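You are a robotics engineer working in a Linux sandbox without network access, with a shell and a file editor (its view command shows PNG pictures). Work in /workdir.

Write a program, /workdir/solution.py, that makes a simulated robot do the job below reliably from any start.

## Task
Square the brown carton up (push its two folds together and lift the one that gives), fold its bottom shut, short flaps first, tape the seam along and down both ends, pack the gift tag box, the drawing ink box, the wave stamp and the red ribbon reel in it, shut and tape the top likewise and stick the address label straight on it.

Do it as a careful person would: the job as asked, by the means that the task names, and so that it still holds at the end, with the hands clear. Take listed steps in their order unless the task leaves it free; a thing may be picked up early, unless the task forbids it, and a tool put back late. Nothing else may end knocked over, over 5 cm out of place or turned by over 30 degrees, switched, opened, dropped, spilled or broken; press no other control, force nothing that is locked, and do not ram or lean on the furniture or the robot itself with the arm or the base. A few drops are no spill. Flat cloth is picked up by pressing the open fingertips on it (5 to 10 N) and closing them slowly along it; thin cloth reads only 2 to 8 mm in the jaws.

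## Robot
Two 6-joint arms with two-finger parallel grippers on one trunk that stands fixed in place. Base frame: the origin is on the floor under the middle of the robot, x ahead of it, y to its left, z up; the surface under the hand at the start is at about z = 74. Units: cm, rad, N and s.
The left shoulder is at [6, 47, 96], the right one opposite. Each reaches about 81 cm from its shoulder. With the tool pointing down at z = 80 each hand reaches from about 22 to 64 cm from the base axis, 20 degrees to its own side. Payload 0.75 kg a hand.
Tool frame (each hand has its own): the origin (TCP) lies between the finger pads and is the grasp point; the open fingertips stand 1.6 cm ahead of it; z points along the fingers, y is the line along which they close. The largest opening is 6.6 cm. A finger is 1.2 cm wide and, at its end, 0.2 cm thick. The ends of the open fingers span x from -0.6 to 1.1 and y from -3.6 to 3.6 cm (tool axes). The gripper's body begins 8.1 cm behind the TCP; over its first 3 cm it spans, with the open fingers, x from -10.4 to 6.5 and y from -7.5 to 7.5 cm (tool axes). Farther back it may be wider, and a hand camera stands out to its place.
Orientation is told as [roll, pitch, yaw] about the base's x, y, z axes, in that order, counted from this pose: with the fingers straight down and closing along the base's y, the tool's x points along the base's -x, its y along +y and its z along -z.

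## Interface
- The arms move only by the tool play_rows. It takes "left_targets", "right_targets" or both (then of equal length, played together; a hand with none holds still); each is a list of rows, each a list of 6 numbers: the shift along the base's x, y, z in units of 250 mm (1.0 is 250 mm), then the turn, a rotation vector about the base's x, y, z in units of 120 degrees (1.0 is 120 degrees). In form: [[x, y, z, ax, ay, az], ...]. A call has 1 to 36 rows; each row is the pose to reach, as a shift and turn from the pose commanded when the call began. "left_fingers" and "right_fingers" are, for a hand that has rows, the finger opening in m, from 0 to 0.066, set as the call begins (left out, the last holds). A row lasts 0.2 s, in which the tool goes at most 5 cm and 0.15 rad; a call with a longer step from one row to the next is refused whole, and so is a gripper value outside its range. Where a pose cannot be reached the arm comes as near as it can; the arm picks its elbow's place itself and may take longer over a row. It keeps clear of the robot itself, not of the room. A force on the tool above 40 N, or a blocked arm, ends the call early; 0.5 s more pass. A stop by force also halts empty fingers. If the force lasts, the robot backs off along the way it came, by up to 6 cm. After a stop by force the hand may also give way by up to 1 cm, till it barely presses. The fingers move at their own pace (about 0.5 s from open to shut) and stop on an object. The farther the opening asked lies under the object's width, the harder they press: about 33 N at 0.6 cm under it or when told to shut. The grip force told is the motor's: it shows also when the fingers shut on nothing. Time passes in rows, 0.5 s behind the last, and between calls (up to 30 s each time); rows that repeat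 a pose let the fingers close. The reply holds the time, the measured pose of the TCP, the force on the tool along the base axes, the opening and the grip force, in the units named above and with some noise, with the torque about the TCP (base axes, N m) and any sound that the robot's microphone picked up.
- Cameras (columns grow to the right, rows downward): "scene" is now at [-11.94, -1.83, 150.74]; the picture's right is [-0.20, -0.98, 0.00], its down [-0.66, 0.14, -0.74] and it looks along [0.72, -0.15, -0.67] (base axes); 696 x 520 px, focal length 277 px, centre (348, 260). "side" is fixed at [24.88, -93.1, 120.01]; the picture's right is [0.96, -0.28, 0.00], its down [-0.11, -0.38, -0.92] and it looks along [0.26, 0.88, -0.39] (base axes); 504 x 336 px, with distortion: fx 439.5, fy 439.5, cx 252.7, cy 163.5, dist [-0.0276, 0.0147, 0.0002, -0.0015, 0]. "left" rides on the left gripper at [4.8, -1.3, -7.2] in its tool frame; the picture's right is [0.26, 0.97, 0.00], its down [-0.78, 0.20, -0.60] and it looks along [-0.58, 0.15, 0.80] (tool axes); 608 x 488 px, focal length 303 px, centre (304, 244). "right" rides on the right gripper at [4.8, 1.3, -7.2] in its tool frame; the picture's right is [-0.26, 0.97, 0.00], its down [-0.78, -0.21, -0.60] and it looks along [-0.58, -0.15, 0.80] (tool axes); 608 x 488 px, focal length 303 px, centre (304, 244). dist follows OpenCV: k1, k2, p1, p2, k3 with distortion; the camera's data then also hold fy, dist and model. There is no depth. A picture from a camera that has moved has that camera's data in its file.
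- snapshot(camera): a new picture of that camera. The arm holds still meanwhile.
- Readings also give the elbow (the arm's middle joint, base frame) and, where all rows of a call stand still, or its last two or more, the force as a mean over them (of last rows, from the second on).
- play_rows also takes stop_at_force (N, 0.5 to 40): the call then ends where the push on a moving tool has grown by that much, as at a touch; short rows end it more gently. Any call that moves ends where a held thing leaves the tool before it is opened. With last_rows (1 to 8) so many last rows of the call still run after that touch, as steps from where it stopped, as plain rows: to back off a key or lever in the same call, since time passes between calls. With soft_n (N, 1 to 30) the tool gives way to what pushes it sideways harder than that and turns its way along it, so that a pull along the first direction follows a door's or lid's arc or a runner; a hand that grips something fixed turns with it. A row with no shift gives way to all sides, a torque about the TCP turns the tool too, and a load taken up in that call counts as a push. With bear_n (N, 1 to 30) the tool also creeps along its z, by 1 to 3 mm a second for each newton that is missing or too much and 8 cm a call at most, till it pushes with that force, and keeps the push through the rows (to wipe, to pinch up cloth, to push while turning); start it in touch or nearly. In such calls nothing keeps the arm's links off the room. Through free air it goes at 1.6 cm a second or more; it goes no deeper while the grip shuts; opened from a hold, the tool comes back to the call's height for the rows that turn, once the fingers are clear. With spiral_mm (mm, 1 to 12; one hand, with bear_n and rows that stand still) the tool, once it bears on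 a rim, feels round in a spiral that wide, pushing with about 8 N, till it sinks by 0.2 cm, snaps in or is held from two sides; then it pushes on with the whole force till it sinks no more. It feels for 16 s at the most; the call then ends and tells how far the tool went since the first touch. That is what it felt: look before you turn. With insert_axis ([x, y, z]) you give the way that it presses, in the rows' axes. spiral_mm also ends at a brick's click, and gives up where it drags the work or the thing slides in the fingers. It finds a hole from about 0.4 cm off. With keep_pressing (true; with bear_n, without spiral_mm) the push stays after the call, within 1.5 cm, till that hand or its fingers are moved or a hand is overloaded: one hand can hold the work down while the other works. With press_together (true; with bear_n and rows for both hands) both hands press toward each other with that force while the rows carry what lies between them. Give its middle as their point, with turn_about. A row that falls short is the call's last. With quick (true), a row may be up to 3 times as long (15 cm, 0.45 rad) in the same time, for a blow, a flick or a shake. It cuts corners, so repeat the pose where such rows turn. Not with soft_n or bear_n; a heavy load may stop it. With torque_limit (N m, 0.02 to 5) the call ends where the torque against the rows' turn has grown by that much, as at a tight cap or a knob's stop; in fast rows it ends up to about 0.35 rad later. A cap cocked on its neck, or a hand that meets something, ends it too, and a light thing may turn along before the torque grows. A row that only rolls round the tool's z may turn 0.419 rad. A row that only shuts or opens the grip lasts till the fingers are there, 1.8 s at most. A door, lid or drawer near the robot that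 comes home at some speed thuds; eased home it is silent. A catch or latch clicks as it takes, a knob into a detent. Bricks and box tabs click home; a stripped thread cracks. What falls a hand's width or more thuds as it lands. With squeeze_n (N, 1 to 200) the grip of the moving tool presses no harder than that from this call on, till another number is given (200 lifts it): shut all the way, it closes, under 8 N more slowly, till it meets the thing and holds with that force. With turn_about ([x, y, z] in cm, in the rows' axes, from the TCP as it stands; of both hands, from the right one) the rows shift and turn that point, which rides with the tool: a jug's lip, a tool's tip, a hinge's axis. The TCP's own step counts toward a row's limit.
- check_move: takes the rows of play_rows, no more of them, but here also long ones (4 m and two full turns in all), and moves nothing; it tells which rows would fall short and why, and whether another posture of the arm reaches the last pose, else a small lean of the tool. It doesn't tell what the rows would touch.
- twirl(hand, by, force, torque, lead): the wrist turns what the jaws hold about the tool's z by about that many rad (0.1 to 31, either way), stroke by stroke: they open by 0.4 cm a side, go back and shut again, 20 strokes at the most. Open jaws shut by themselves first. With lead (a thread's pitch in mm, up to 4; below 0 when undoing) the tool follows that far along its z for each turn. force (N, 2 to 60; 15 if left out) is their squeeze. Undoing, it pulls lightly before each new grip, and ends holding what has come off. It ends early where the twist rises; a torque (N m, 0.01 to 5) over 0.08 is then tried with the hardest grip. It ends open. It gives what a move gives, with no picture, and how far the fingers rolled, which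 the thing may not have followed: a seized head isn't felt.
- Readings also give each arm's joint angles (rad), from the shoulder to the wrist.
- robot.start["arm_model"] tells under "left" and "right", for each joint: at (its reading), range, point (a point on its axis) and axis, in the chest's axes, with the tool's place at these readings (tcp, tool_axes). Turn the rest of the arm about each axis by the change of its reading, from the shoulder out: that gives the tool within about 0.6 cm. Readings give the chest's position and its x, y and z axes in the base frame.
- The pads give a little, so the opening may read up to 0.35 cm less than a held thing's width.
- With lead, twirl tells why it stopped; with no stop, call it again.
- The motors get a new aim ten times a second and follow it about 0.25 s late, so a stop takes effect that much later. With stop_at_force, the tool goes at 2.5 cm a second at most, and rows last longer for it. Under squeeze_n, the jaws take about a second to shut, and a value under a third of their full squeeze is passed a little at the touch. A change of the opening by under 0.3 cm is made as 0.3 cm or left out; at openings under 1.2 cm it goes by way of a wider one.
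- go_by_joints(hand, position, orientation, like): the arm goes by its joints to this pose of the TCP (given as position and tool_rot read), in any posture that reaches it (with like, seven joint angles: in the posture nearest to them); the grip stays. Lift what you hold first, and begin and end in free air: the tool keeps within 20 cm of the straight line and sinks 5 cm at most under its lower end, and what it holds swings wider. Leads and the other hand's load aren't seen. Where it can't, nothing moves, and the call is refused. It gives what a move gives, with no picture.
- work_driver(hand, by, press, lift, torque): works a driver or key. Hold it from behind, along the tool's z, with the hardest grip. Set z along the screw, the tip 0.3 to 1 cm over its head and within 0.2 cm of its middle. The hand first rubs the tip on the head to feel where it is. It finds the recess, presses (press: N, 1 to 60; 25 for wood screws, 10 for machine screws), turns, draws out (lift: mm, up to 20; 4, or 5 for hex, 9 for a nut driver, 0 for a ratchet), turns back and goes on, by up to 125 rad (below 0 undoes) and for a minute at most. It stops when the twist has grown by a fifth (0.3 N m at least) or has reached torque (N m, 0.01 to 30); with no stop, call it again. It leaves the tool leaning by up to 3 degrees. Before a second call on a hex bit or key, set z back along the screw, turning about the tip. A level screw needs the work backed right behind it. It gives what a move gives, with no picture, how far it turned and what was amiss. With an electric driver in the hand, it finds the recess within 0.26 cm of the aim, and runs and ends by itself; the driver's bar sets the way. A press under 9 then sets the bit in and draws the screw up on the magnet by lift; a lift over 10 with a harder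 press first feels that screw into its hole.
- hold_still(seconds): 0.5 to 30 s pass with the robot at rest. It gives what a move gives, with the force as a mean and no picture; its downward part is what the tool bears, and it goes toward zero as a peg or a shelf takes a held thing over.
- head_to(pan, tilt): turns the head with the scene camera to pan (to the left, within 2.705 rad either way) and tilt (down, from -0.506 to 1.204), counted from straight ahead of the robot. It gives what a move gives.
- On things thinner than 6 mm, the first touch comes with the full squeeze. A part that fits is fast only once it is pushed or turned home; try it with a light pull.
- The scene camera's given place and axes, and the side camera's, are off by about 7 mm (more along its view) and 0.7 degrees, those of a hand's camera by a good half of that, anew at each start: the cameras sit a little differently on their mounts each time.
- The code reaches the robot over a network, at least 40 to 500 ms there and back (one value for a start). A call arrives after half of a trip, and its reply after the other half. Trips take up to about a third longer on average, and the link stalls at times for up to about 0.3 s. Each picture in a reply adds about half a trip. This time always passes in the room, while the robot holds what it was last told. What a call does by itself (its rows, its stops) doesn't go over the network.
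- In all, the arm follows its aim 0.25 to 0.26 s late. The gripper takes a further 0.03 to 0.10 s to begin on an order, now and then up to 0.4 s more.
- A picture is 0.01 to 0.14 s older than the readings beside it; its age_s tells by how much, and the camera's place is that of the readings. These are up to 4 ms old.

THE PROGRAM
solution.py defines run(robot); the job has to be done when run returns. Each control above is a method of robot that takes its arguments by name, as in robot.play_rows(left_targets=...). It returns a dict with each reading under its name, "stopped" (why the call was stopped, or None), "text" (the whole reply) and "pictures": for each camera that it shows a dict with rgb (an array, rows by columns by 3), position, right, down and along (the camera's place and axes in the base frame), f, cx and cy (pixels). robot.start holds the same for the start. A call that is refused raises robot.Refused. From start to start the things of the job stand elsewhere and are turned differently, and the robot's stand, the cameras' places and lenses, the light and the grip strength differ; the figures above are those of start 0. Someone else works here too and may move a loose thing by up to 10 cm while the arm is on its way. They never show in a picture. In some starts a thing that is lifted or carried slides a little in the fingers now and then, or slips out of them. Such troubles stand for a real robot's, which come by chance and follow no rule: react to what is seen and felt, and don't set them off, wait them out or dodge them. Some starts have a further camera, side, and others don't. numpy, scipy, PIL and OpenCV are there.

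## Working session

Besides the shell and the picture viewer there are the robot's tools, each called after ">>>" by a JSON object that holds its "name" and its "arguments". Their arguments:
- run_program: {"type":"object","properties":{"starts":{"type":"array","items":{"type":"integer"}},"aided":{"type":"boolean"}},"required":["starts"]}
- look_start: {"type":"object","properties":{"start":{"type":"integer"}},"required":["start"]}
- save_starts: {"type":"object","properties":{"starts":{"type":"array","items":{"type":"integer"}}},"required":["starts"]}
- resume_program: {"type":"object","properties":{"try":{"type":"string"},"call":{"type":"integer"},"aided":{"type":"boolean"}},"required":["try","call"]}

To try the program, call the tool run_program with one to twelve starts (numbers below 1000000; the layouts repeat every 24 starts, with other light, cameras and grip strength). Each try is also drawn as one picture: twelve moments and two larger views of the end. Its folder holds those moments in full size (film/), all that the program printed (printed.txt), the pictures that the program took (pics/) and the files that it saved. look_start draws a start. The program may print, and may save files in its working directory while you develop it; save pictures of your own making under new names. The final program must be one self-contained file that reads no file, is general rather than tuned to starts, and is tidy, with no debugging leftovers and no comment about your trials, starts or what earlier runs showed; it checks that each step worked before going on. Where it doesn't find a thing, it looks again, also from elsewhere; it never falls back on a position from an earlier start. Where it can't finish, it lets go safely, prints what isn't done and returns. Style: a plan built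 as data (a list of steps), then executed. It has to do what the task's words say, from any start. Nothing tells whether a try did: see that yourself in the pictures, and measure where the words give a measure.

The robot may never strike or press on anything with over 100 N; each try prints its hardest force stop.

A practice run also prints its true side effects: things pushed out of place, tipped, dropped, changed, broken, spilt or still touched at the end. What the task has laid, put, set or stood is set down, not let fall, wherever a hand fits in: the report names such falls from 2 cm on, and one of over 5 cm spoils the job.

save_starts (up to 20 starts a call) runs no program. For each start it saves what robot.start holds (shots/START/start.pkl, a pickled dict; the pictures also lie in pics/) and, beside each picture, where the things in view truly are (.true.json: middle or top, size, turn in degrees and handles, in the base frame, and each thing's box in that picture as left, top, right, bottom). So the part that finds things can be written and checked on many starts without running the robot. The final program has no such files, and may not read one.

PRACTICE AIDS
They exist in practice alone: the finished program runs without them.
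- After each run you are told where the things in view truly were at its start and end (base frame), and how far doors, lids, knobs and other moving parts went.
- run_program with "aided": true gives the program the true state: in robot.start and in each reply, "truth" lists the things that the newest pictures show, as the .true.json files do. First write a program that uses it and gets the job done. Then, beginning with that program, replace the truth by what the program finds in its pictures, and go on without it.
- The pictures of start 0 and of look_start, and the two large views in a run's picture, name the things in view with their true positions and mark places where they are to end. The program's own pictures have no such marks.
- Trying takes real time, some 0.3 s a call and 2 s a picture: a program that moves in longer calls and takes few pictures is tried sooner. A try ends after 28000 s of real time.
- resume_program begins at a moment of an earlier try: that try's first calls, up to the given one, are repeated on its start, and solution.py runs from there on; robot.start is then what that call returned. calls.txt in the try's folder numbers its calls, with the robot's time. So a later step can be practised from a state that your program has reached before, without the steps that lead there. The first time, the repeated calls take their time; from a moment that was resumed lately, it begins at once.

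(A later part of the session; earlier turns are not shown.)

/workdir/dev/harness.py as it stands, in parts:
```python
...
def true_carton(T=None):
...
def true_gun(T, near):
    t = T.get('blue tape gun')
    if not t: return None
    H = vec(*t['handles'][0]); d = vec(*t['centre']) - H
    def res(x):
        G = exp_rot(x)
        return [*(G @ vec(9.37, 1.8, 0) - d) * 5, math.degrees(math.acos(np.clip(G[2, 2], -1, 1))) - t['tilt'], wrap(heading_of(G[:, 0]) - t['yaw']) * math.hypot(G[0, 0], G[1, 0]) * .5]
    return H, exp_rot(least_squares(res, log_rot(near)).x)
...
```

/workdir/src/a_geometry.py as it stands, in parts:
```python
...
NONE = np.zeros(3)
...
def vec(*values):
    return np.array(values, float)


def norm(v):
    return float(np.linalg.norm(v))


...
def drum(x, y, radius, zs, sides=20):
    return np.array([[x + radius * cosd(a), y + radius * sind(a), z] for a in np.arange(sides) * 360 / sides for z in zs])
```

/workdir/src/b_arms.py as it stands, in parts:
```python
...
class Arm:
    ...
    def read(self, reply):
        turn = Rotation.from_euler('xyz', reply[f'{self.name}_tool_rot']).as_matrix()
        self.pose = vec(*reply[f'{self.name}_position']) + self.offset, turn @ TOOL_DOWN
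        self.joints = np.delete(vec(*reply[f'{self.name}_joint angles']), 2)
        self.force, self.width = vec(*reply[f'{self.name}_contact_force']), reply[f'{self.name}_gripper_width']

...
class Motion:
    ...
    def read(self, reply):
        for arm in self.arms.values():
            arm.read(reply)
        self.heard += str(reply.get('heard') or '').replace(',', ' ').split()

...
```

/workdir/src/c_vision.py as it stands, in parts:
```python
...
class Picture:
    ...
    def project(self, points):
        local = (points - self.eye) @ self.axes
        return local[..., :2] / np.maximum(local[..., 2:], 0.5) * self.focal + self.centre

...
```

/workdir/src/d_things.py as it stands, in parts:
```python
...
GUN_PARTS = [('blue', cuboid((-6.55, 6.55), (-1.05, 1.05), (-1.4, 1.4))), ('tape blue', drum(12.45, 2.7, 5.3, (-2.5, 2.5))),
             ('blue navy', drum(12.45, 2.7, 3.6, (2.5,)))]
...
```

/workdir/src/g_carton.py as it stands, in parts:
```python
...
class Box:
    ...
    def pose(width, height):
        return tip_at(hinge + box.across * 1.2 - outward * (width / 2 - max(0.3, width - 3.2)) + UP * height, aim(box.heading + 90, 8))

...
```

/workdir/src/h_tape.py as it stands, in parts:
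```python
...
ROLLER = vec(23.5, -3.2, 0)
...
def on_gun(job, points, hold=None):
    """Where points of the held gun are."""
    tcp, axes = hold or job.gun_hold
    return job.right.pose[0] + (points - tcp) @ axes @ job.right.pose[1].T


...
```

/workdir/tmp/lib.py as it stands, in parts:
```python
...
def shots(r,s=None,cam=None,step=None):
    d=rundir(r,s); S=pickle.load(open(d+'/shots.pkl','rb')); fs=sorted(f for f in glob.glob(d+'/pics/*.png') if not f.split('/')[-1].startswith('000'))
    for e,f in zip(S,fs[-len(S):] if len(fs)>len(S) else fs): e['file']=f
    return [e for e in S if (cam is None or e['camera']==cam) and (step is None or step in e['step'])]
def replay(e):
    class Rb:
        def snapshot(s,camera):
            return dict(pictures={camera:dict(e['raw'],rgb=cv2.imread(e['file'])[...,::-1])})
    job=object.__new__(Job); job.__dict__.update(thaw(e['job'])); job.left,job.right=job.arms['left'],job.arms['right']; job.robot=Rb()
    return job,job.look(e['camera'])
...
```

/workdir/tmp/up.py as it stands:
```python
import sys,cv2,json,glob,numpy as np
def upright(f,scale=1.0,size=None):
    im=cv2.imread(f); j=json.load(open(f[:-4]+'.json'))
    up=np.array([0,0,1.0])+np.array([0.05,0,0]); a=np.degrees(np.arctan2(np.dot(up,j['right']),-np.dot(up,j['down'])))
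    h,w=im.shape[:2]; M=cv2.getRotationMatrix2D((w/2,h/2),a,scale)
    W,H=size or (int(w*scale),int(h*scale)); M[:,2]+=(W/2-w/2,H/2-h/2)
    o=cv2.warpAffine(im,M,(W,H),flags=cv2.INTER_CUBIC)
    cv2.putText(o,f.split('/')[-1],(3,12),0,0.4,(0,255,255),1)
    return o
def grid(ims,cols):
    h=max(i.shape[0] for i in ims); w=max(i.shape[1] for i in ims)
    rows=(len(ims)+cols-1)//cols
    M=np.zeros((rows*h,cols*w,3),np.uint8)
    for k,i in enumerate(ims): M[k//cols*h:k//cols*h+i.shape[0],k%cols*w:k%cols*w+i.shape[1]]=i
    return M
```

```bash
cd /workdir && ls runs | tail -8; cat runs/073_start16/log.txt | tail -40; cat tmp/lib.py; cat tmp/s.py; cat tmp/sub.py; cat tmp/v.py
```

```text
067_start10
067_start16
068_start16
069_start16
070_start16
071_start16
072_start16
073_start16
569 STOP stopped in row 3 (right hand): the held thing left the tool; the commanded pose 
573 crease R [46.7 -22.9 89.1] d [0.2 0.2 0.3] F [4. 3. 1.] w 2.2
573 TRUE c [42.9 -14.6 86.1] ex -63.3 ez [-0.0, 0.0, -1.0] th 88 lb60 rb151
579 box [41.8 -15.6 -62.7 1.6 -6.3 3.2 86.8 49.9] 0.9 0.9 1.0
579 TRUE c [43.4 -15.5 86.1] ex -62.7 ez [-0.0, 0.0, -1.0] th 88 lb60 rb86
585 fingers right [-1. -0.5 0.] 74 89 80
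585 align right [-1. -0.5 0.]
594 STOP stopped in row 7 (right hand): the held thing left the tool; the commanded pose 
596 crease R [38.6 -6.6 90.] d [0.3 0.2 1.1] F [-4. -5. -1.] w 2.1
596 TRUE c [43.8 -14.8 86.7] ex -61.2 ez [-0.02, 0.05, -1.0] th 88 lb153 rb86
598 #458 fold the short bottom flaps
603 box [41.9 -14.3 -61.5 2.2 -6. 3. 85.3 88.] 0.9 0.9 1.0
603 TRUE c [43.4 -14.2 86.1] ex -61.5 ez [-0.0, 0.0, -1.0] th 87 lb88 rb85
609 fingers right [-0.7 -0.3 0.] 80 96 78
609 align right [-0.7 -0.3 0.]
614 pinch 0.3
623 box [42.7 -9.4 -28.1 1.8 -4.1 3. 85. 88.] 1.0 0.9 1.0
623 TRUE c [44.2 -9.4 86.1] ex -27.7 ez [0.0, 0.0, -1.0] th 87 lb88
623 #475 turn its sides to the hands
631 fingers left [0.5 0.5 0.] 89 100 80
631 align left [0.5 0.5 0.]
631 fingers right [-0.2 0.1 0.] 94 98 62
631 align right [-0.2 0.1 0.]
646 folded L [44.4 -6.4 92.5] d [0.2 -0.3 0.6] F [-1. 2. 14.] w 0.0 R [41. -12.5 92.9] d [0.2 0.2 1.] F [0. 0. 6.] w 6.6
646 TRUE c [43.9 -9.5 86.1] ex -25.7 ez [-0.0, -0.0, -1.0] th 89 bb90 fb86 lb90
652 box [42.6 -9.2 -25.1 1.6 50.6 50.2 83.2 88.] 0.9 0.9 1.0
652 TRUE c [44.1 -9.2 86.1] ex -24.4 ez [-0.0, 0.0, -1.0] th 88 bb51 fb47 lb88
652 #497 fold the long bottom flaps
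652 box [42.6 -9.2 -25.2 1.5 50.5 50.2 82.4 88.] 0.9 0.9 1.0
652 TRUE c [44.1 -9.2 86.1] ex -24.4 ez [-0.0, 0.0, -1.0] th 88 bb51 fb47 lb88
660 gun [35.2 -63. 0.] [34.8 -63.5 -1.9] ([[35.4, -62.9, 76.9]], 0.0)
682 fingers left [-0. 0.3 0.] 88 76 90
682 align left [-0. 0.3 0.]
691 felt left 0.9 0.87
693 box [42.6 -9.3 -25.1 1.3 95.3 89.5 89.8 90.] 1.0 0.9 0.7
693 TRUE c [44.2 -9.2 86.1] ex -24.6 ez [-0.0, -0.0, -1.0] th 88 bb90 fb88 lb90
698 gun est [13.1 0.4 2.2] bank -1 TRUE [11.2 -0.8 2.6] bank 0 yaw 4 lean 10 F [6. 8. -2.] fit [-0.1 0.2 0.3 -0. -0. 0.4] 0.5 0.6
698 TROUBLE in tape the bottom : the tape gun is not to be seen in the hand ['tape_seam:1750']
705 box [43. -4.8 -41.5 1.8 94.5 88.7 86.8 90.] 0.8 1.0 0.9
705 TRUE c [44.5 -4.8 86.1] ex -41.8 ez [-0.0, 0.0, -1.0] th 88 bb53 fb51 lb89
import glob,json,pickle,time,sys
for f in sorted(glob.glob('/workdir/src/*.py')): exec(compile(open(f).read(),f,'exec'))
np.set_printoptions(precision=2,suppress=True,linewidth=170)
def load(png):
    j=json.load(open(png[:-4]+'.json')); j['rgb']=cv2.imread(png)[...,::-1]; return j
def truth(s):
    T={}
    for f in glob.glob(f'/workdir/shots/{s}/pics/*.true.json'):
        t=json.load(open(f))
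        for e in (t if isinstance(t,list) else t.get('things',t)): T[e['name']]=e
    return T
def draw(pic,parts,sc=3,pad=12,size=None,im=None,text=''):
    px=np.vstack([pic.project(p) for _,p in parts]); lo=np.floor(px.min(0)-pad).astype(int); hi=np.ceil(px.max(0)+pad).astype(int)
    if size:
        m=(lo+hi)//2; r=int((hi-lo).max()/2); lo=m-r; hi=m+r; sc=size/(2*r)
    src=(pic.rgb if im is None else np.dstack([im*255]*3))[...,::-1]
    M=np.float32([[sc,0,(-lo[0])*sc],[0,sc,(-lo[1])*sc]]); o=cv2.warpAffine(np.ascontiguousarray(src),M,(size,size) if size else tuple(((hi-lo)*sc).astype(int)),flags=cv2.INTER_CUBIC)
    o=(255*(o.clip(0,255)/255)**.75).astype(np.uint8)
    for n,rows in outline_samples(pic,parts).items():
        P=px[rows[:,0].astype(int)]*(1-rows[:,2:3])+px[rows[:,1].astype(int)]*rows[:,2:3]
        for p in P: cv2.circle(o,tuple(((p-lo)*sc).round().astype(int).tolist()),0 if size and size<200 else 1,(255,0,255),-1)
    cv2.putText(o,text,(2,11),0,.38,(0,255,255),1)
    return o
def grid(ims,n,f='/workdir/tmp/m.png'):
    h=max(i.shape[0] for i in ims); w=max(i.shape[1] for i in ims)
    ims=[np.pad(i,((0,h-i.shape[0]),(0,w-i.shape[1]),(0,0))) for i in ims]; ims+=[ims[0]*0]*(-len(ims)%n)
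    cv2.imwrite(f,np.vstack([np.hstack(ims[i:i+n]) for i in range(0,len(ims),n)]))
exec(open('/workdir/dev/harness.py').read())
def rundir(r,s=None):
    L=sorted(glob.glob('/workdir/runs/%s_start%s'%('*' if r=='l' else '%03d'%int(r),'*' if s is None else s)))
    return L[-1]
def shots(r,s=None,cam=None,step=None):
    d=rundir(r,s); S=pickle.load(open(d+'/shots.pkl','rb')); fs=sorted(f for f in glob.glob(d+'/pics/*.png') if not f.split('/')[-1].startswith('000'))
    for e,f in zip(S,fs[-len(S):] if len(fs)>len(S) else fs): e['file']=f
    return [e for e in S if (cam is None or e['camera']==cam) and (step is None or step in e['step'])]
def replay(e):
    class Rb:
        def snapshot(s,camera):
            return dict(pictures={camera:dict(e['raw'],rgb=cv2.imread(e['file'])[...,::-1])})
    job=object.__new__(Job); job.__dict__.update(thaw(e['job'])); job.left,job.right=job.arms['left'],job.arms['right']; job.robot=Rb()
    return job,job.look(e['camera'])
def tc(*a,**k): pass
def log(*a): print(*[np.round(x,1) if isinstance(x,(float,np.ndarray)) else x for x in a])
np.set_printoptions(precision=2)
import sys
exec(open('/workdir/tmp/lib.py').read())
# s.py run start t0 t1 cols size radius [cams]
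r,s,t0,t1,cols,size,rad=sys.argv[1],None if sys.argv[2]=='-' else int(sys.argv[2]),*map(int,sys.argv[3:8])
ims=[]
for e in shots(r,s):
    if not t0<=round(e['t'])<=t1 or (len(sys.argv)>8 and e['camera'] not in sys.argv[8]): continue
    job,pic=replay(e); raw=cv2.imread(e['file'])
    if e['camera']=='scene':
        c=job.box.middle+UP*4 if job.box else vec(45,-15,80)
        m=pic.project(c); r_=rad*pic.focal/norm(c-pic.eye); lo=m-r_; sc=size/2/r_
        o=cv2.warpAffine(raw,np.float32([[sc,0,-lo[0]*sc],[0,sc,-lo[1]*sc]]),(size,size),flags=cv2.INTER_CUBIC if sc>1 else cv2.INTER_AREA)
    else: o=cv2.resize(cv2.rotate(raw,cv2.ROTATE_180),(size,size*488//608),interpolation=cv2.INTER_AREA)
    o=(255*(o/255.)**.7).astype(np.uint8); cv2.putText(o,str(round(e['t'])),(2,12),0,.45,(0,255,255),1); ims.append(o)
grid(ims,cols); print(len(ims))
def sub(p,*pairs):
    p='/workdir/'+p; s=open(p).read()
    for a,b in zip(pairs[::2],pairs[1::2]):
        assert a in s,(p,a)
        s=s.replace(a,b)
    open(p,'w').write(s)
def cut(p,a,b,new):
    p='/workdir/'+p; s=open(p).read(); i=s.index(a); j=s.index(b,i+1) if b else len(s)
    open(p,'w').write(s[:i]+new+s[j:])
import sys,glob
exec(open('/workdir/tmp/up.py').read())
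# usage: v.py run cam cols scale [crop x0,y0,x1,y1|-] [first] [last] [step]
run=sorted(glob.glob('/workdir/runs/*'))[-1] if sys.argv[1]=='l' else glob.glob('/workdir/runs/%03d_*'%int(sys.argv[1]))[0]
fs=sorted(f for c in sys.argv[2].split(',') for f in glob.glob(f'{run}/pics/*_{c}.png'))
fs=[f for f in fs if not f.split('/')[-1].startswith('000')]
if len(sys.argv)>6: fs=eval('fs['+sys.argv[6]+']') if ':' in sys.argv[6] else [fs[int(i)] for i in sys.argv[6].split(',')]
sc=float(sys.argv[4]); ims=[]
for f in fs:
    im=cv2.imread(f)
    if 'left' in f.split('/')[-1] or 'right' in f.split('/')[-1]: im=cv2.rotate(im,cv2.ROTATE_180)
    if len(sys.argv)>5 and sys.argv[5]!='-':
        c=list(map(int,sys.argv[5].split(','))); im=im[c[1]:c[3],c[0]:c[2]]
    im=cv2.resize(im,None,fx=sc,fy=sc,interpolation=cv2.INTER_CUBIC if sc>1 else cv2.INTER_AREA)
    im=(255*(im/255.)**0.75).astype(np.uint8)
    cv2.putText(im,f.split('/')[-1][:-4],(3,12),0,0.4,(0,255,255),1); ims.append(im)
M=grid(ims,int(sys.argv[3])); cv2.imwrite('/workdir/tmp/m.png',M); print(run,len(ims),M.shape)
```

```bash
cd /workdir && cat dev/old/rig0.py | head -150; cat runs/051*/printed.txt | tail -70
```

```text
import glob, json
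HANDS = ('left', 'right')
np.set_printoptions(precision=2, suppress=True, linewidth=170)
def r2(v, n=1): return [round(float(x), n) for x in v]
FRIC = V(1.5, 10, 7, 3, 3, 4) / 1000
KQ = V(86, 270, 225, 35, 75, 20)
def sag(h, q, J):
    p, R, e, w = fk(h, q, True); d = Rz(SG[h] * q[0])[:, 0]
    a, b, c = np.dot(e - SH[h], d) / 30, np.dot(w - e, d) / 30, np.dot(p - w, d) / 20
    return V(0, 12 * a + 11 * b + 3 * c, 6 * b + 3 * c, -J[2, 3] * 0.55, -J[2, 4] * 0.25, 0) / 1000
class Rig:
    def __init__(s, robot):
        s.robot = robot; s.log = []; s.mem = {}; s.bias={h:np.zeros(3) for h in HANDS}; s.used={h:np.zeros(3) for h in HANDS}
        s.r = robot.start
        s.read(robot.start)
        s.cmd = {h: (s.p[h].copy(), s.R[h].copy()) for h in HANDS}
        s.des = dict(s.cmd); s.lag = {h: np.zeros(6) for h in HANDS}; s.push = {h: np.zeros(3) for h in HANDS}
        if robot.start['t'] > 0:
            for f in sorted(glob.glob('/workdir/runs/*/states.pkl'), reverse=True):
                try: L = pickle.load(open(f, 'rb'))
                except Exception: continue
                hit = [e for e in L if -2.5 < e['t'] - s.t < 0.06 and all(np.linalg.norm(e['p'][h] - s.p[h]) < 0.15 for h in HANDS)]
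                if hit:
                    s.cmd = hit[-1]['cmd']; s.des = hit[-1]['des']; s.lag = hit[-1]['lag']; s.push = hit[-1]['push']; s.mem = hit[-1]['mem']; s.bias=hit[-1].get('bias',s.bias); s.used={h:b.copy() for h,b in s.bias.items()}; print('resumed from', f, s.t); break
            else: print('NO STATE')
    def read(s, r):
        s.t = r['t']; s.r = r
        s.p = {h: V(*r[h + '_position']) for h in HANDS}
        s.R = {h: rpy2R(r[h + '_tool_rot']) for h in HANDS}
        s.q = {h: q6of(r[h + '_joint angles']) for h in HANDS}
        s.F = {h: V(*r[h + '_contact_force']) for h in HANDS}
        s.T = {h: V(*r[h + '_torque']) for h in HANDS}
        s.w = {h: r[h + '_gripper_width'] for h in HANDS}
    def note(s, tag=''):
        s.log.append(pickle.loads(pickle.dumps(dict(t=s.t, tag=tag, p=s.p, R=s.R, q=s.q, F=s.F, T=s.T, w=s.w, cmd=s.cmd, des=s.des, lag=s.lag, push=s.push, mem=s.mem, bias=s.bias, stopped=s.r['stopped']))))
        pickle.dump(s.log, open('states.pkl', 'wb'))
    def say(s, tag='', hs=HANDS):
        print(f'[{s.t}] {tag}', *[f"{h[0].upper()} p{r2(s.p[h])} d{r2(s.p[h] - s.des[h][0])} F{r2(s.F[h], 0)} w{s.w[h]}" for h in hs])
    def aim_for(s, h, L, f0, f1):
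        out = []; q0 = ik(h, s.des[h][0] + s.used[h], s.des[h][1], near=s.q[h], m=-0.2)
        if q0 is None: q0 = s.q[h]
        s.used[h] = s.bias[h].copy()
        lag = s.lag[h]
        for i, (p, R) in enumerate(L):
            q = ik(h, p + s.bias[h], R, near=q0, m=-0.2)
            if q is None or margin(q) < 0 and margin(q) < margin(q0) - 1e-6: raise RuntimeError(f'unreachable {h} {r2(p)} {q}')
            if np.abs(q - q0).max() > 0.6: raise RuntimeError(f'jump {h} {q0} {q}')
            lag = np.clip(lag + (q - q0) / 0.012, -1, 1); q0 = q
            f = f0 + (f1 - f0) * min(1, (i + 1) / min(len(L), 4))
            J = jac(h, q)
            out.append((fk(h, q + FRIC * lag - sag(h, q, J) + J[:3].T @ f / 100 / KQ), lag))
        return out
    def rows(s, P, fingers=None, push=None, **kw):
        n = max(len(v) for v in P.values())
        C = {h: s.aim_for(h, L + [L[-1]] * (n - len(L)), s.push[h], V(*(push or {}).get(h, s.push[h]))) for h, L in P.items()}
        for h in P:
            s.push[h] = V(*(push or {}).get(h, s.push[h]))
            P[h] = P[h] + [P[h][-1]] * (n - len(P[h]))
        i = 0
        while i < n:
            prev = {h: C[h][i - 1][0] if i else s.cmd[h] for h in P}
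            if any(np.linalg.norm(C[h][i][0][0] - prev[h][0]) > 4.95 or np.linalg.norm(logR(C[h][i][0][1] @ prev[h][1].T)) > 0.148 for h in P):
                for h in P:
                    (p, R), lag = C[h][i]
                    C[h].insert(i, (((p + prev[h][0]) / 2, rv(logR(R @ prev[h][1].T) / 2) @ prev[h][1]), lag)); P[h].insert(i, P[h][i])
                n += 1
            else: i += 1
        for i in range(0, n, 36):
            a = dict(kw)
            for h in P:
                p0, Q0 = s.cmd[h]
                a[h + '_targets'] = [[float(x) for x in (*((p - p0) / 25), *(logR(R @ Q0.T) / (2 * math.pi / 3)))] for (p, R), _ in C[h][i:i + 36]]
                if fingers and h in fingers: a[h + '_fingers'] = fingers[h] / 100
            r = s.robot.play_rows(**a)
            s.read(r)
            odd = {k: v for k, v in r.items() if k not in s.robot.start and k not in ('truth', 'pictures') and 'allow a turn' not in k and 'stop' not in k and 'mean force' not in k}
            if odd: print('  !', str(odd)[:400])
            if any('out of reach' in k for k in odd): raise RuntimeError('fell short')
            k = min(n, i + 36) - 1
            for h in P:
                s.cmd[h], s.lag[h] = C[h][k]; s.des[h] = P[h][k]
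                if r['stopped'] or any(k in kw for k in ('bear_n', 'soft_n')) or any(h + ' hand out of reach' in k for k in r):
                    s.cmd[h] = s.des[h] = (s.p[h].copy(), s.R[h].copy()); s.push[h] = np.zeros(3); s.bias[h] = np.zeros(3); s.used[h] = np.zeros(3)
            s.note('rows')
            if r['stopped']:
                print('  stopped:', r['stopped'][:90]); return False
        return True
    def move(s, v=15.0, w=0.6, fingers=None, hold=0, kw=None, push=None, **way):
        way = {h: ([x] if isinstance(x, tuple) else x) for h, x in way.items()}
        P = {h: [] for h in way}; cur = {h: s.des[h] for h in way}
        for k in range(max(len(x) for x in way.values())):
            tg = {}
            for h, x in way.items():
                p, R = x[min(k, len(x) - 1)]
                tg[h] = (cur[h][0] if p is None else np.asarray(p, float), cur[h][1] if R is None else R)
            n = max(1, *[math.ceil(max(np.linalg.norm(tg[h][0] - cur[h][0]) / (v * .2), np.linalg.norm(logR(tg[h][1] @ cur[h][1].T)) / (w * .2)) - 1e-6) for h in way])
            for h in way:
                d = logR(tg[h][1] @ cur[h][1].T)
                P[h] += [(cur[h][0] + (tg[h][0] - cur[h][0]) * i / n, rv(d * i / n) @ cur[h][1]) for i in range(1, n + 1)]
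            cur = tg
        for h in way: P[h] += [P[h][-1]] * hold
        return s.rows(P, fingers, push, **(kw or {}))
    def settle(s, *hs, tol=0.25):
        for i in range(2):
            bad = [h for h in hs if np.linalg.norm(s.des[h][0] - s.p[h]) > tol]
            if not bad: return
            for h in bad: s.bias[h] = s.bias[h] + 0.8 * np.clip(s.des[h][0] - s.p[h], -1.5, 1.5)
            s.rows({h: [s.des[h]] * 2 for h in bad})
    def shift(s, h, d, **kw): return s.move(**{h: (s.des[h][0] + V(*d), None)}, **kw)
    def grip(s, h, wd, n=4, **kw): return s.rows({h: [s.des[h]] * n}, {h: wd}, **kw)
    def jmove(s, fingers=None, **tg):
        P = {}
        for h, (p, R, *near) in tg.items():
            p = np.asarray(p, float)
            q0 = ik(h, *s.des[h], near=s.q[h], m=-0.1)
            if q0 is None: q0 = s.q[h]
            S = [q for q in ik_all(h, p, R) if margin(q) > 0.02]
            if not S: raise RuntimeError(f'no ik {h} {p}')
            q1 = min(S, key=lambda q: np.abs(q - near[0])[3:].sum()) if near else min(S, key=lambda q: abs(q[3]) + (q[4] < 0) * 1.2)
            if q0[4] * q1[4] < 0 or min(abs(q0[4]), abs(q1[4])) < 0.12:
                gbj(s, h, p, R, q1); P[h] = [(p, R)]; continue
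            n = 2
            while True:
                L = [fk(h, q0 + (q1 - q0) * i / n) for i in range(n + 1)]
                L[0] = s.des[h]
                if all(np.linalg.norm(a[0] - b[0]) < 4.5 and np.linalg.norm(logR(a[1] @ b[1].T)) < 0.14 for a, b in zip(L, L[1:])) and np.abs(q1 - q0).max() / n < 0.2 or n > 100: break
                n += 1
            P[h] = L[1:]
        return s.rows(P, fingers)
    def snap(s, cam):
        r = s.robot.snapshot(camera=cam)
        s.truth = {t['name']: t for t in r.get('truth', [])}
        return r['pictures'][cam]
    def tell(s, tag='', cams=('side',), names=()):
        th = {}
        for c in cams:
            s.snap(c); th.update(s.truth)
        s.truth = th
        s.say(tag)
        o = []
        for n, t in sorted(th.items()):
            if 'now' in t: o.append(''.join(x[0] for x in n.split()[2:]) + f"={t['now']:.0f}")
            elif n == 'brown carton' or any(k in n for k in names): o.append(f"{n} {t.get('centre')} y{t['yaw']} t{t.get('tilt')}")
        print('     ', ' '.join(o))
def aim(az, tilt, roll=0.0):
    """tool leaning by tilt (deg) from straight down toward heading az; roll about tool z"""
    return Rz(math.radians(az)) @ Ry(math.pi - math.radians(tilt)) @ Rz(math.radians(roll))
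def tip(p, R): return (np.asarray(p, float) - R[:, 2] * 1.6, R)
def gbj(g, h, p, R, near=None):
resumed from /workdir/runs/044_start3/states.pkl 301.7
[301.7] start c [43.8, -8.8, 86.1] ex [0.87, -0.49, -0.0] ez [-0.0, 0.0, -1.0] th 87 {bb: 90, fb: 90, lb: 90, lt: 0, rb: 90} res 0.05
306.5 before rol [-3.2, 0.9, -5.0] lean 1 F [0.0, -1.0, -2.0]
308.6 touch rol [-1.3, 0.2, -6.0] lean 4 F [-10.0, 6.0, -3.0]
  ! {'heard': 'rip'}
310.5 up1 rol [-1.2, 0.5, -3.7] lean 9 F [-9.0, 6.0, -5.0]
  ! {'heard': 'rip'}
312.3 up2 rol [-1.1, 0.2, -0.3] lean 13 F [-8.0, 6.0, -3.0]
313.8 corner rol [-0.2, 0.4, 1.0] lean 17 F [-5.0, 6.0, -1.0]
315.5 corner2 rol [-1.3, -1.3, -0.2] lean 24 F [-6.0, 6.0, -2.0]
  ! {'heard': 'rip'}
318.5 top rol [3.6, -0.7, 1.2] lean 31 F [-2.0, 5.0, 1.0]
[318.5]  c [43.8, -8.8, 86.1] ex [0.87, -0.49, -0.0] ez [-0.0, 0.0, -1.0] th 87 {bb: 90, fb: 90, lb: 90, lt: 0, rb: 90} res 0.05
[319.9] left up b90 f90 l90 r90 L [2.0, -3.0, -2.0] R [4.0, 2.0, 1.0]
  ! {'heard': 'rip, rip'}
327.6 mid rol [-8.3, -0.0, 1.1] lean 37 F [1.0, 1.0, -1.0]
  ! {'heard': 'rip, rip'}
330.5 mid2 rol [-2.7, 0.1, 1.2] lean 48 F [-2.0, -4.0, -1.0]
332.1 edge rol [1.4, 0.1, 0.1] lean 48 F [-3.0, -5.0, -5.0]
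333.6 c1 rol [2.1, 0.0, 0.4] lean 50 F [-2.0, -4.0, -3.0]
334.9 c2 rol [1.9, 0.5, 0.2] lean 53 F [0.0, 0.0, -2.0]
  ! {'heard': 'rip'}
335.9 c3 rol [1.2, 0.3, 0.1] lean 54 F [6.0, 2.0, 1.0]
  ! {'heard': 'rip'}
337.6 down1 rol [1.2, -0.2, -3.0] lean 54 F [4.0, 1.0, -2.0]
  ! {'heard': 'rip'}
339.6 down2 rol [1.2, -0.3, -6.5] lean 54 F [5.0, -0.0, -1.0]
[339.6]  c [43.9, -8.6, 86.1] ex [0.87, -0.49, -0.0] ez [0.0, 0.0, -1.0] th 87 {bb: 90, bt: 1, fb: 90, lb: 90, rb: 90} res 0.04
341.6 lean 48 rol [1.3, -0.1, -7.1] lean 44 F [7.0, 5.0, -6.0]
343.0 lean 42 rol [1.3, -0.1, -6.4] lean 39 F [7.0, 6.0, -5.0]
344.5 lean 36 rol [1.8, -0.1, -6.0] lean 33 F [7.0, 5.0, -3.0]
345.9 lean 30 rol [2.4, 0.1, -5.8] lean 27 F [9.0, 4.0, -1.0]
  ! {'heard': 'snap'}
```

```bash
cd /workdir && cat > tmp/g1.py <<'EOF'
exec(open('/workdir/tmp/lib.py').read())
e=[e for e in shots(73,16,'scene') if round(e['t'])==698][0]
job,pic=replay(e)
R=on_gun(job,ROLLER); m=pic.project(on_gun(job,vec(12,0,0)))
raw=cv2.imread(e['file']); sc=7; r=62; lo=m-r
o=cv2.warpAffine(raw,np.float32([[sc,0,-lo[0]*sc],[0,sc,-lo[1]*sc]]),(2*r*sc,2*r*sc),flags=cv2.INTER_CUBIC)
o=(255*(o/255.)**.7).astype(np.uint8)
G = job.right.pose[1] @ job.gun_hold[1].T; H,GT=true_gun(e['truth'],G)
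c=true_carton(e['truth'])
print('est handle',on_gun(job,NONE),'true',H,'box',job.box.middle,c[0])
print(G,GT)
parts=GUN_PARTS+[('r',drum(23.5,-3.2,1.2,(-2.5,2.5)))]
for n,p in parts:
    px=(pic.project(on_gun(job,p))-lo)*sc
    h=cv2.convexHull(px.astype(np.int32)); cv2.polylines(o,[h],True,(255,0,255),1)
    px=(pic.project(H+p@GT.T+job.box.middle-c[0])-lo)*sc
    h=cv2.convexHull(px.astype(np.int32)); cv2.polylines(o,[h],True,(0,255,0),1)
cv2.imwrite('/workdir/tmp/m.png',o)
print(pic.eye, pic.focal/norm(R-pic.eye))
EOF
python3 tmp/g1.py
```

```text
est handle [ 53.12 -14.45 117.2 ] true [ 53.1 -14.2 117.7] box [42.58 -9.29 86.1 ] [44.14 -9.22 86.14]
[[ 0.19  0.89 -0.42]
 [-0.06 -0.41 -0.91]
 [-0.98  0.19 -0.03]] [[ 0.16  0.92 -0.35]
 [-0.06 -0.35 -0.94]
 [-0.98  0.18  0.  ]]
[-14.91  -1.96 151.57] 2.9139592850797236
```

View /workdir/tmp/m.png

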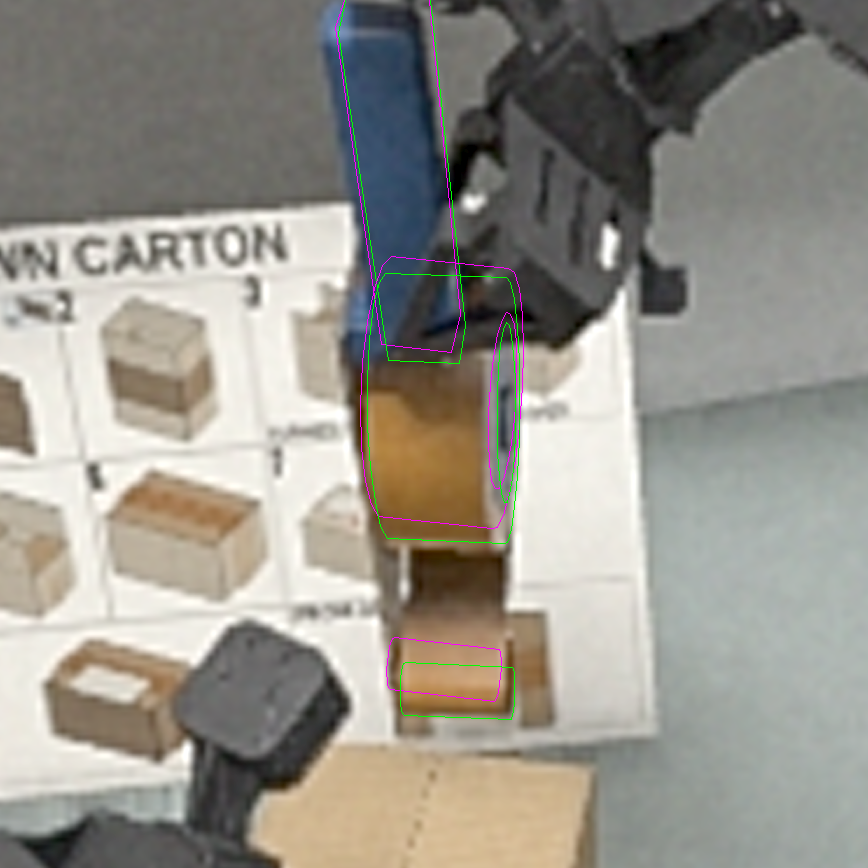

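```bash
cd /workdir && ls runs/051*/ runs/051*/pics | head -80; python3 tmp/v.py 51 scene 7 1.15 "290,90,480,300"
```

```text
runs/051_start3/:
calls.txt
film
film.png
pics
printed.txt
solution.py
states.pkl

runs/051_start3/pics:
291_side.json
291_side.png
292_scene.json
292_scene.png
296_scene.json
296_scene.png
298_scene.json
298_scene.png
300_scene.json
300_scene.png
302_scene.json
302_scene.png
304_scene.json
304_scene.png
306_scene.json
306_scene.png
308_scene.json
308_scene.png
309_scene.json
309_scene.png
311_scene.json
311_scene.png
316_scene.json
316_scene.png
318_scene.json
318_scene.png
320_scene.json
320_scene.png
322_scene.json
322_scene.png
324_scene.json
324_scene.png
326_scene.json
326_scene.png
327_side.json
327_side.png
329_scene.json
329_scene.png
330_side.json
330_side.png
332_scene.json
332_scene.png
333_scene.json
333_scene.png
334_side.json
334_side.png
336_scene.json
336_scene.png
338_scene.json
338_scene.png
340_scene.json
340_scene.png
342_scene.json
342_scene.png
345_side.json
345_side.png
/workdir/runs/051_start3 23 (964, 1526, 3)
```

View /workdir/tmp/m.png

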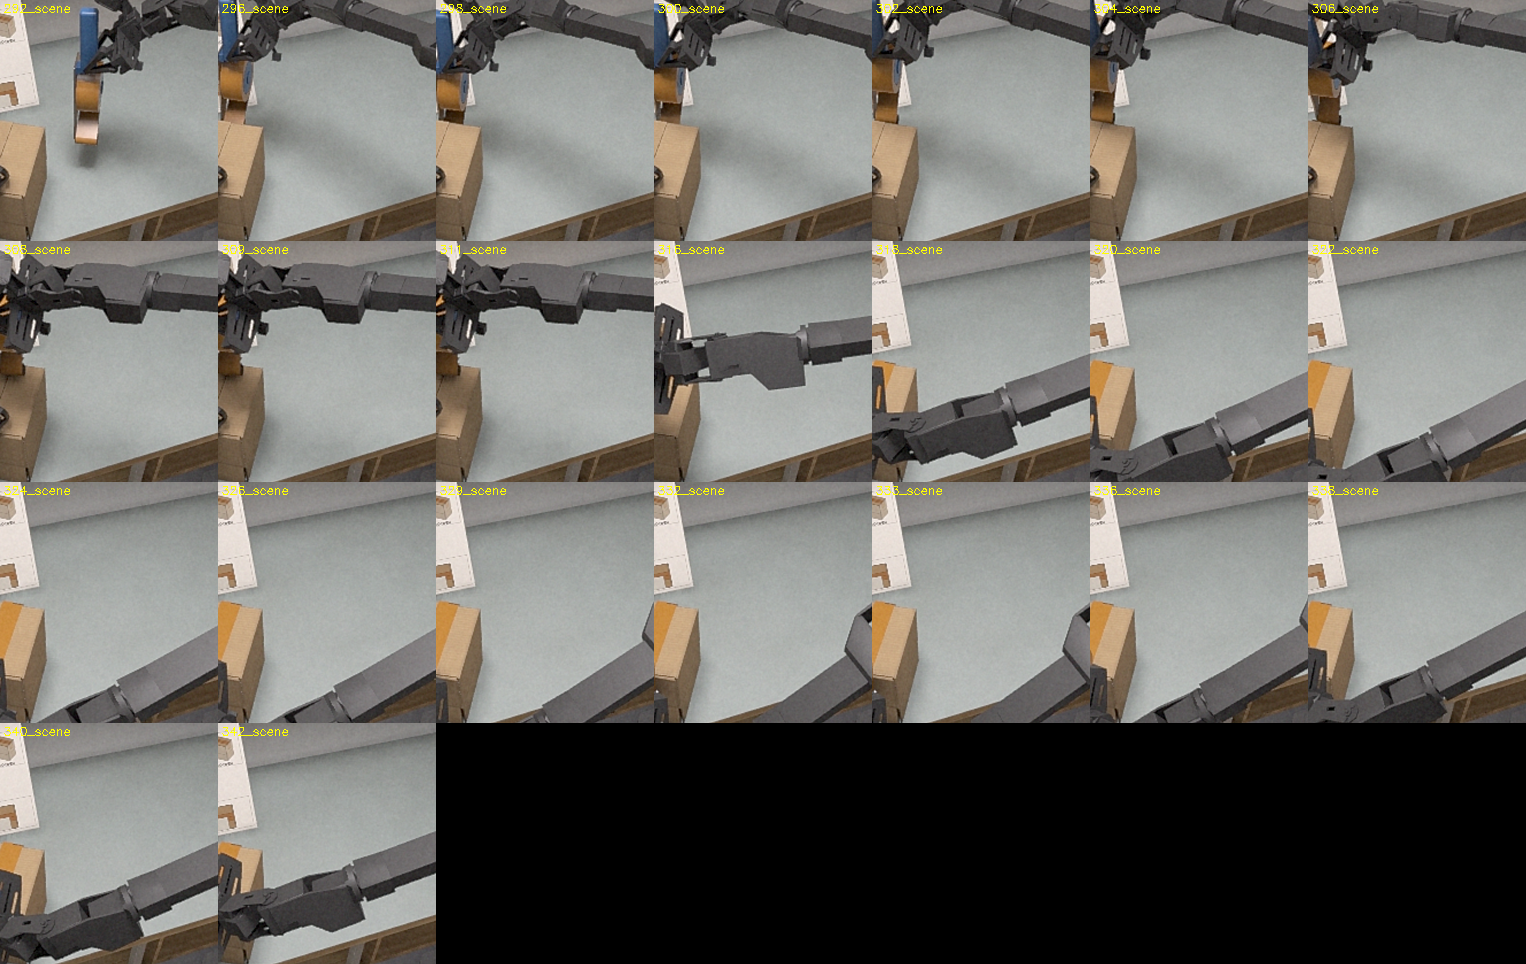

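```bash
cd /workdir && python3 tmp/v.py 51 scene 8 1.5 "225,50,345,330" "1,2,4,5,6,7,8,10,11,12,13,14,15,17,19,22"
```

```text
/workdir/runs/051_start3 16 (840, 1440, 3)
```

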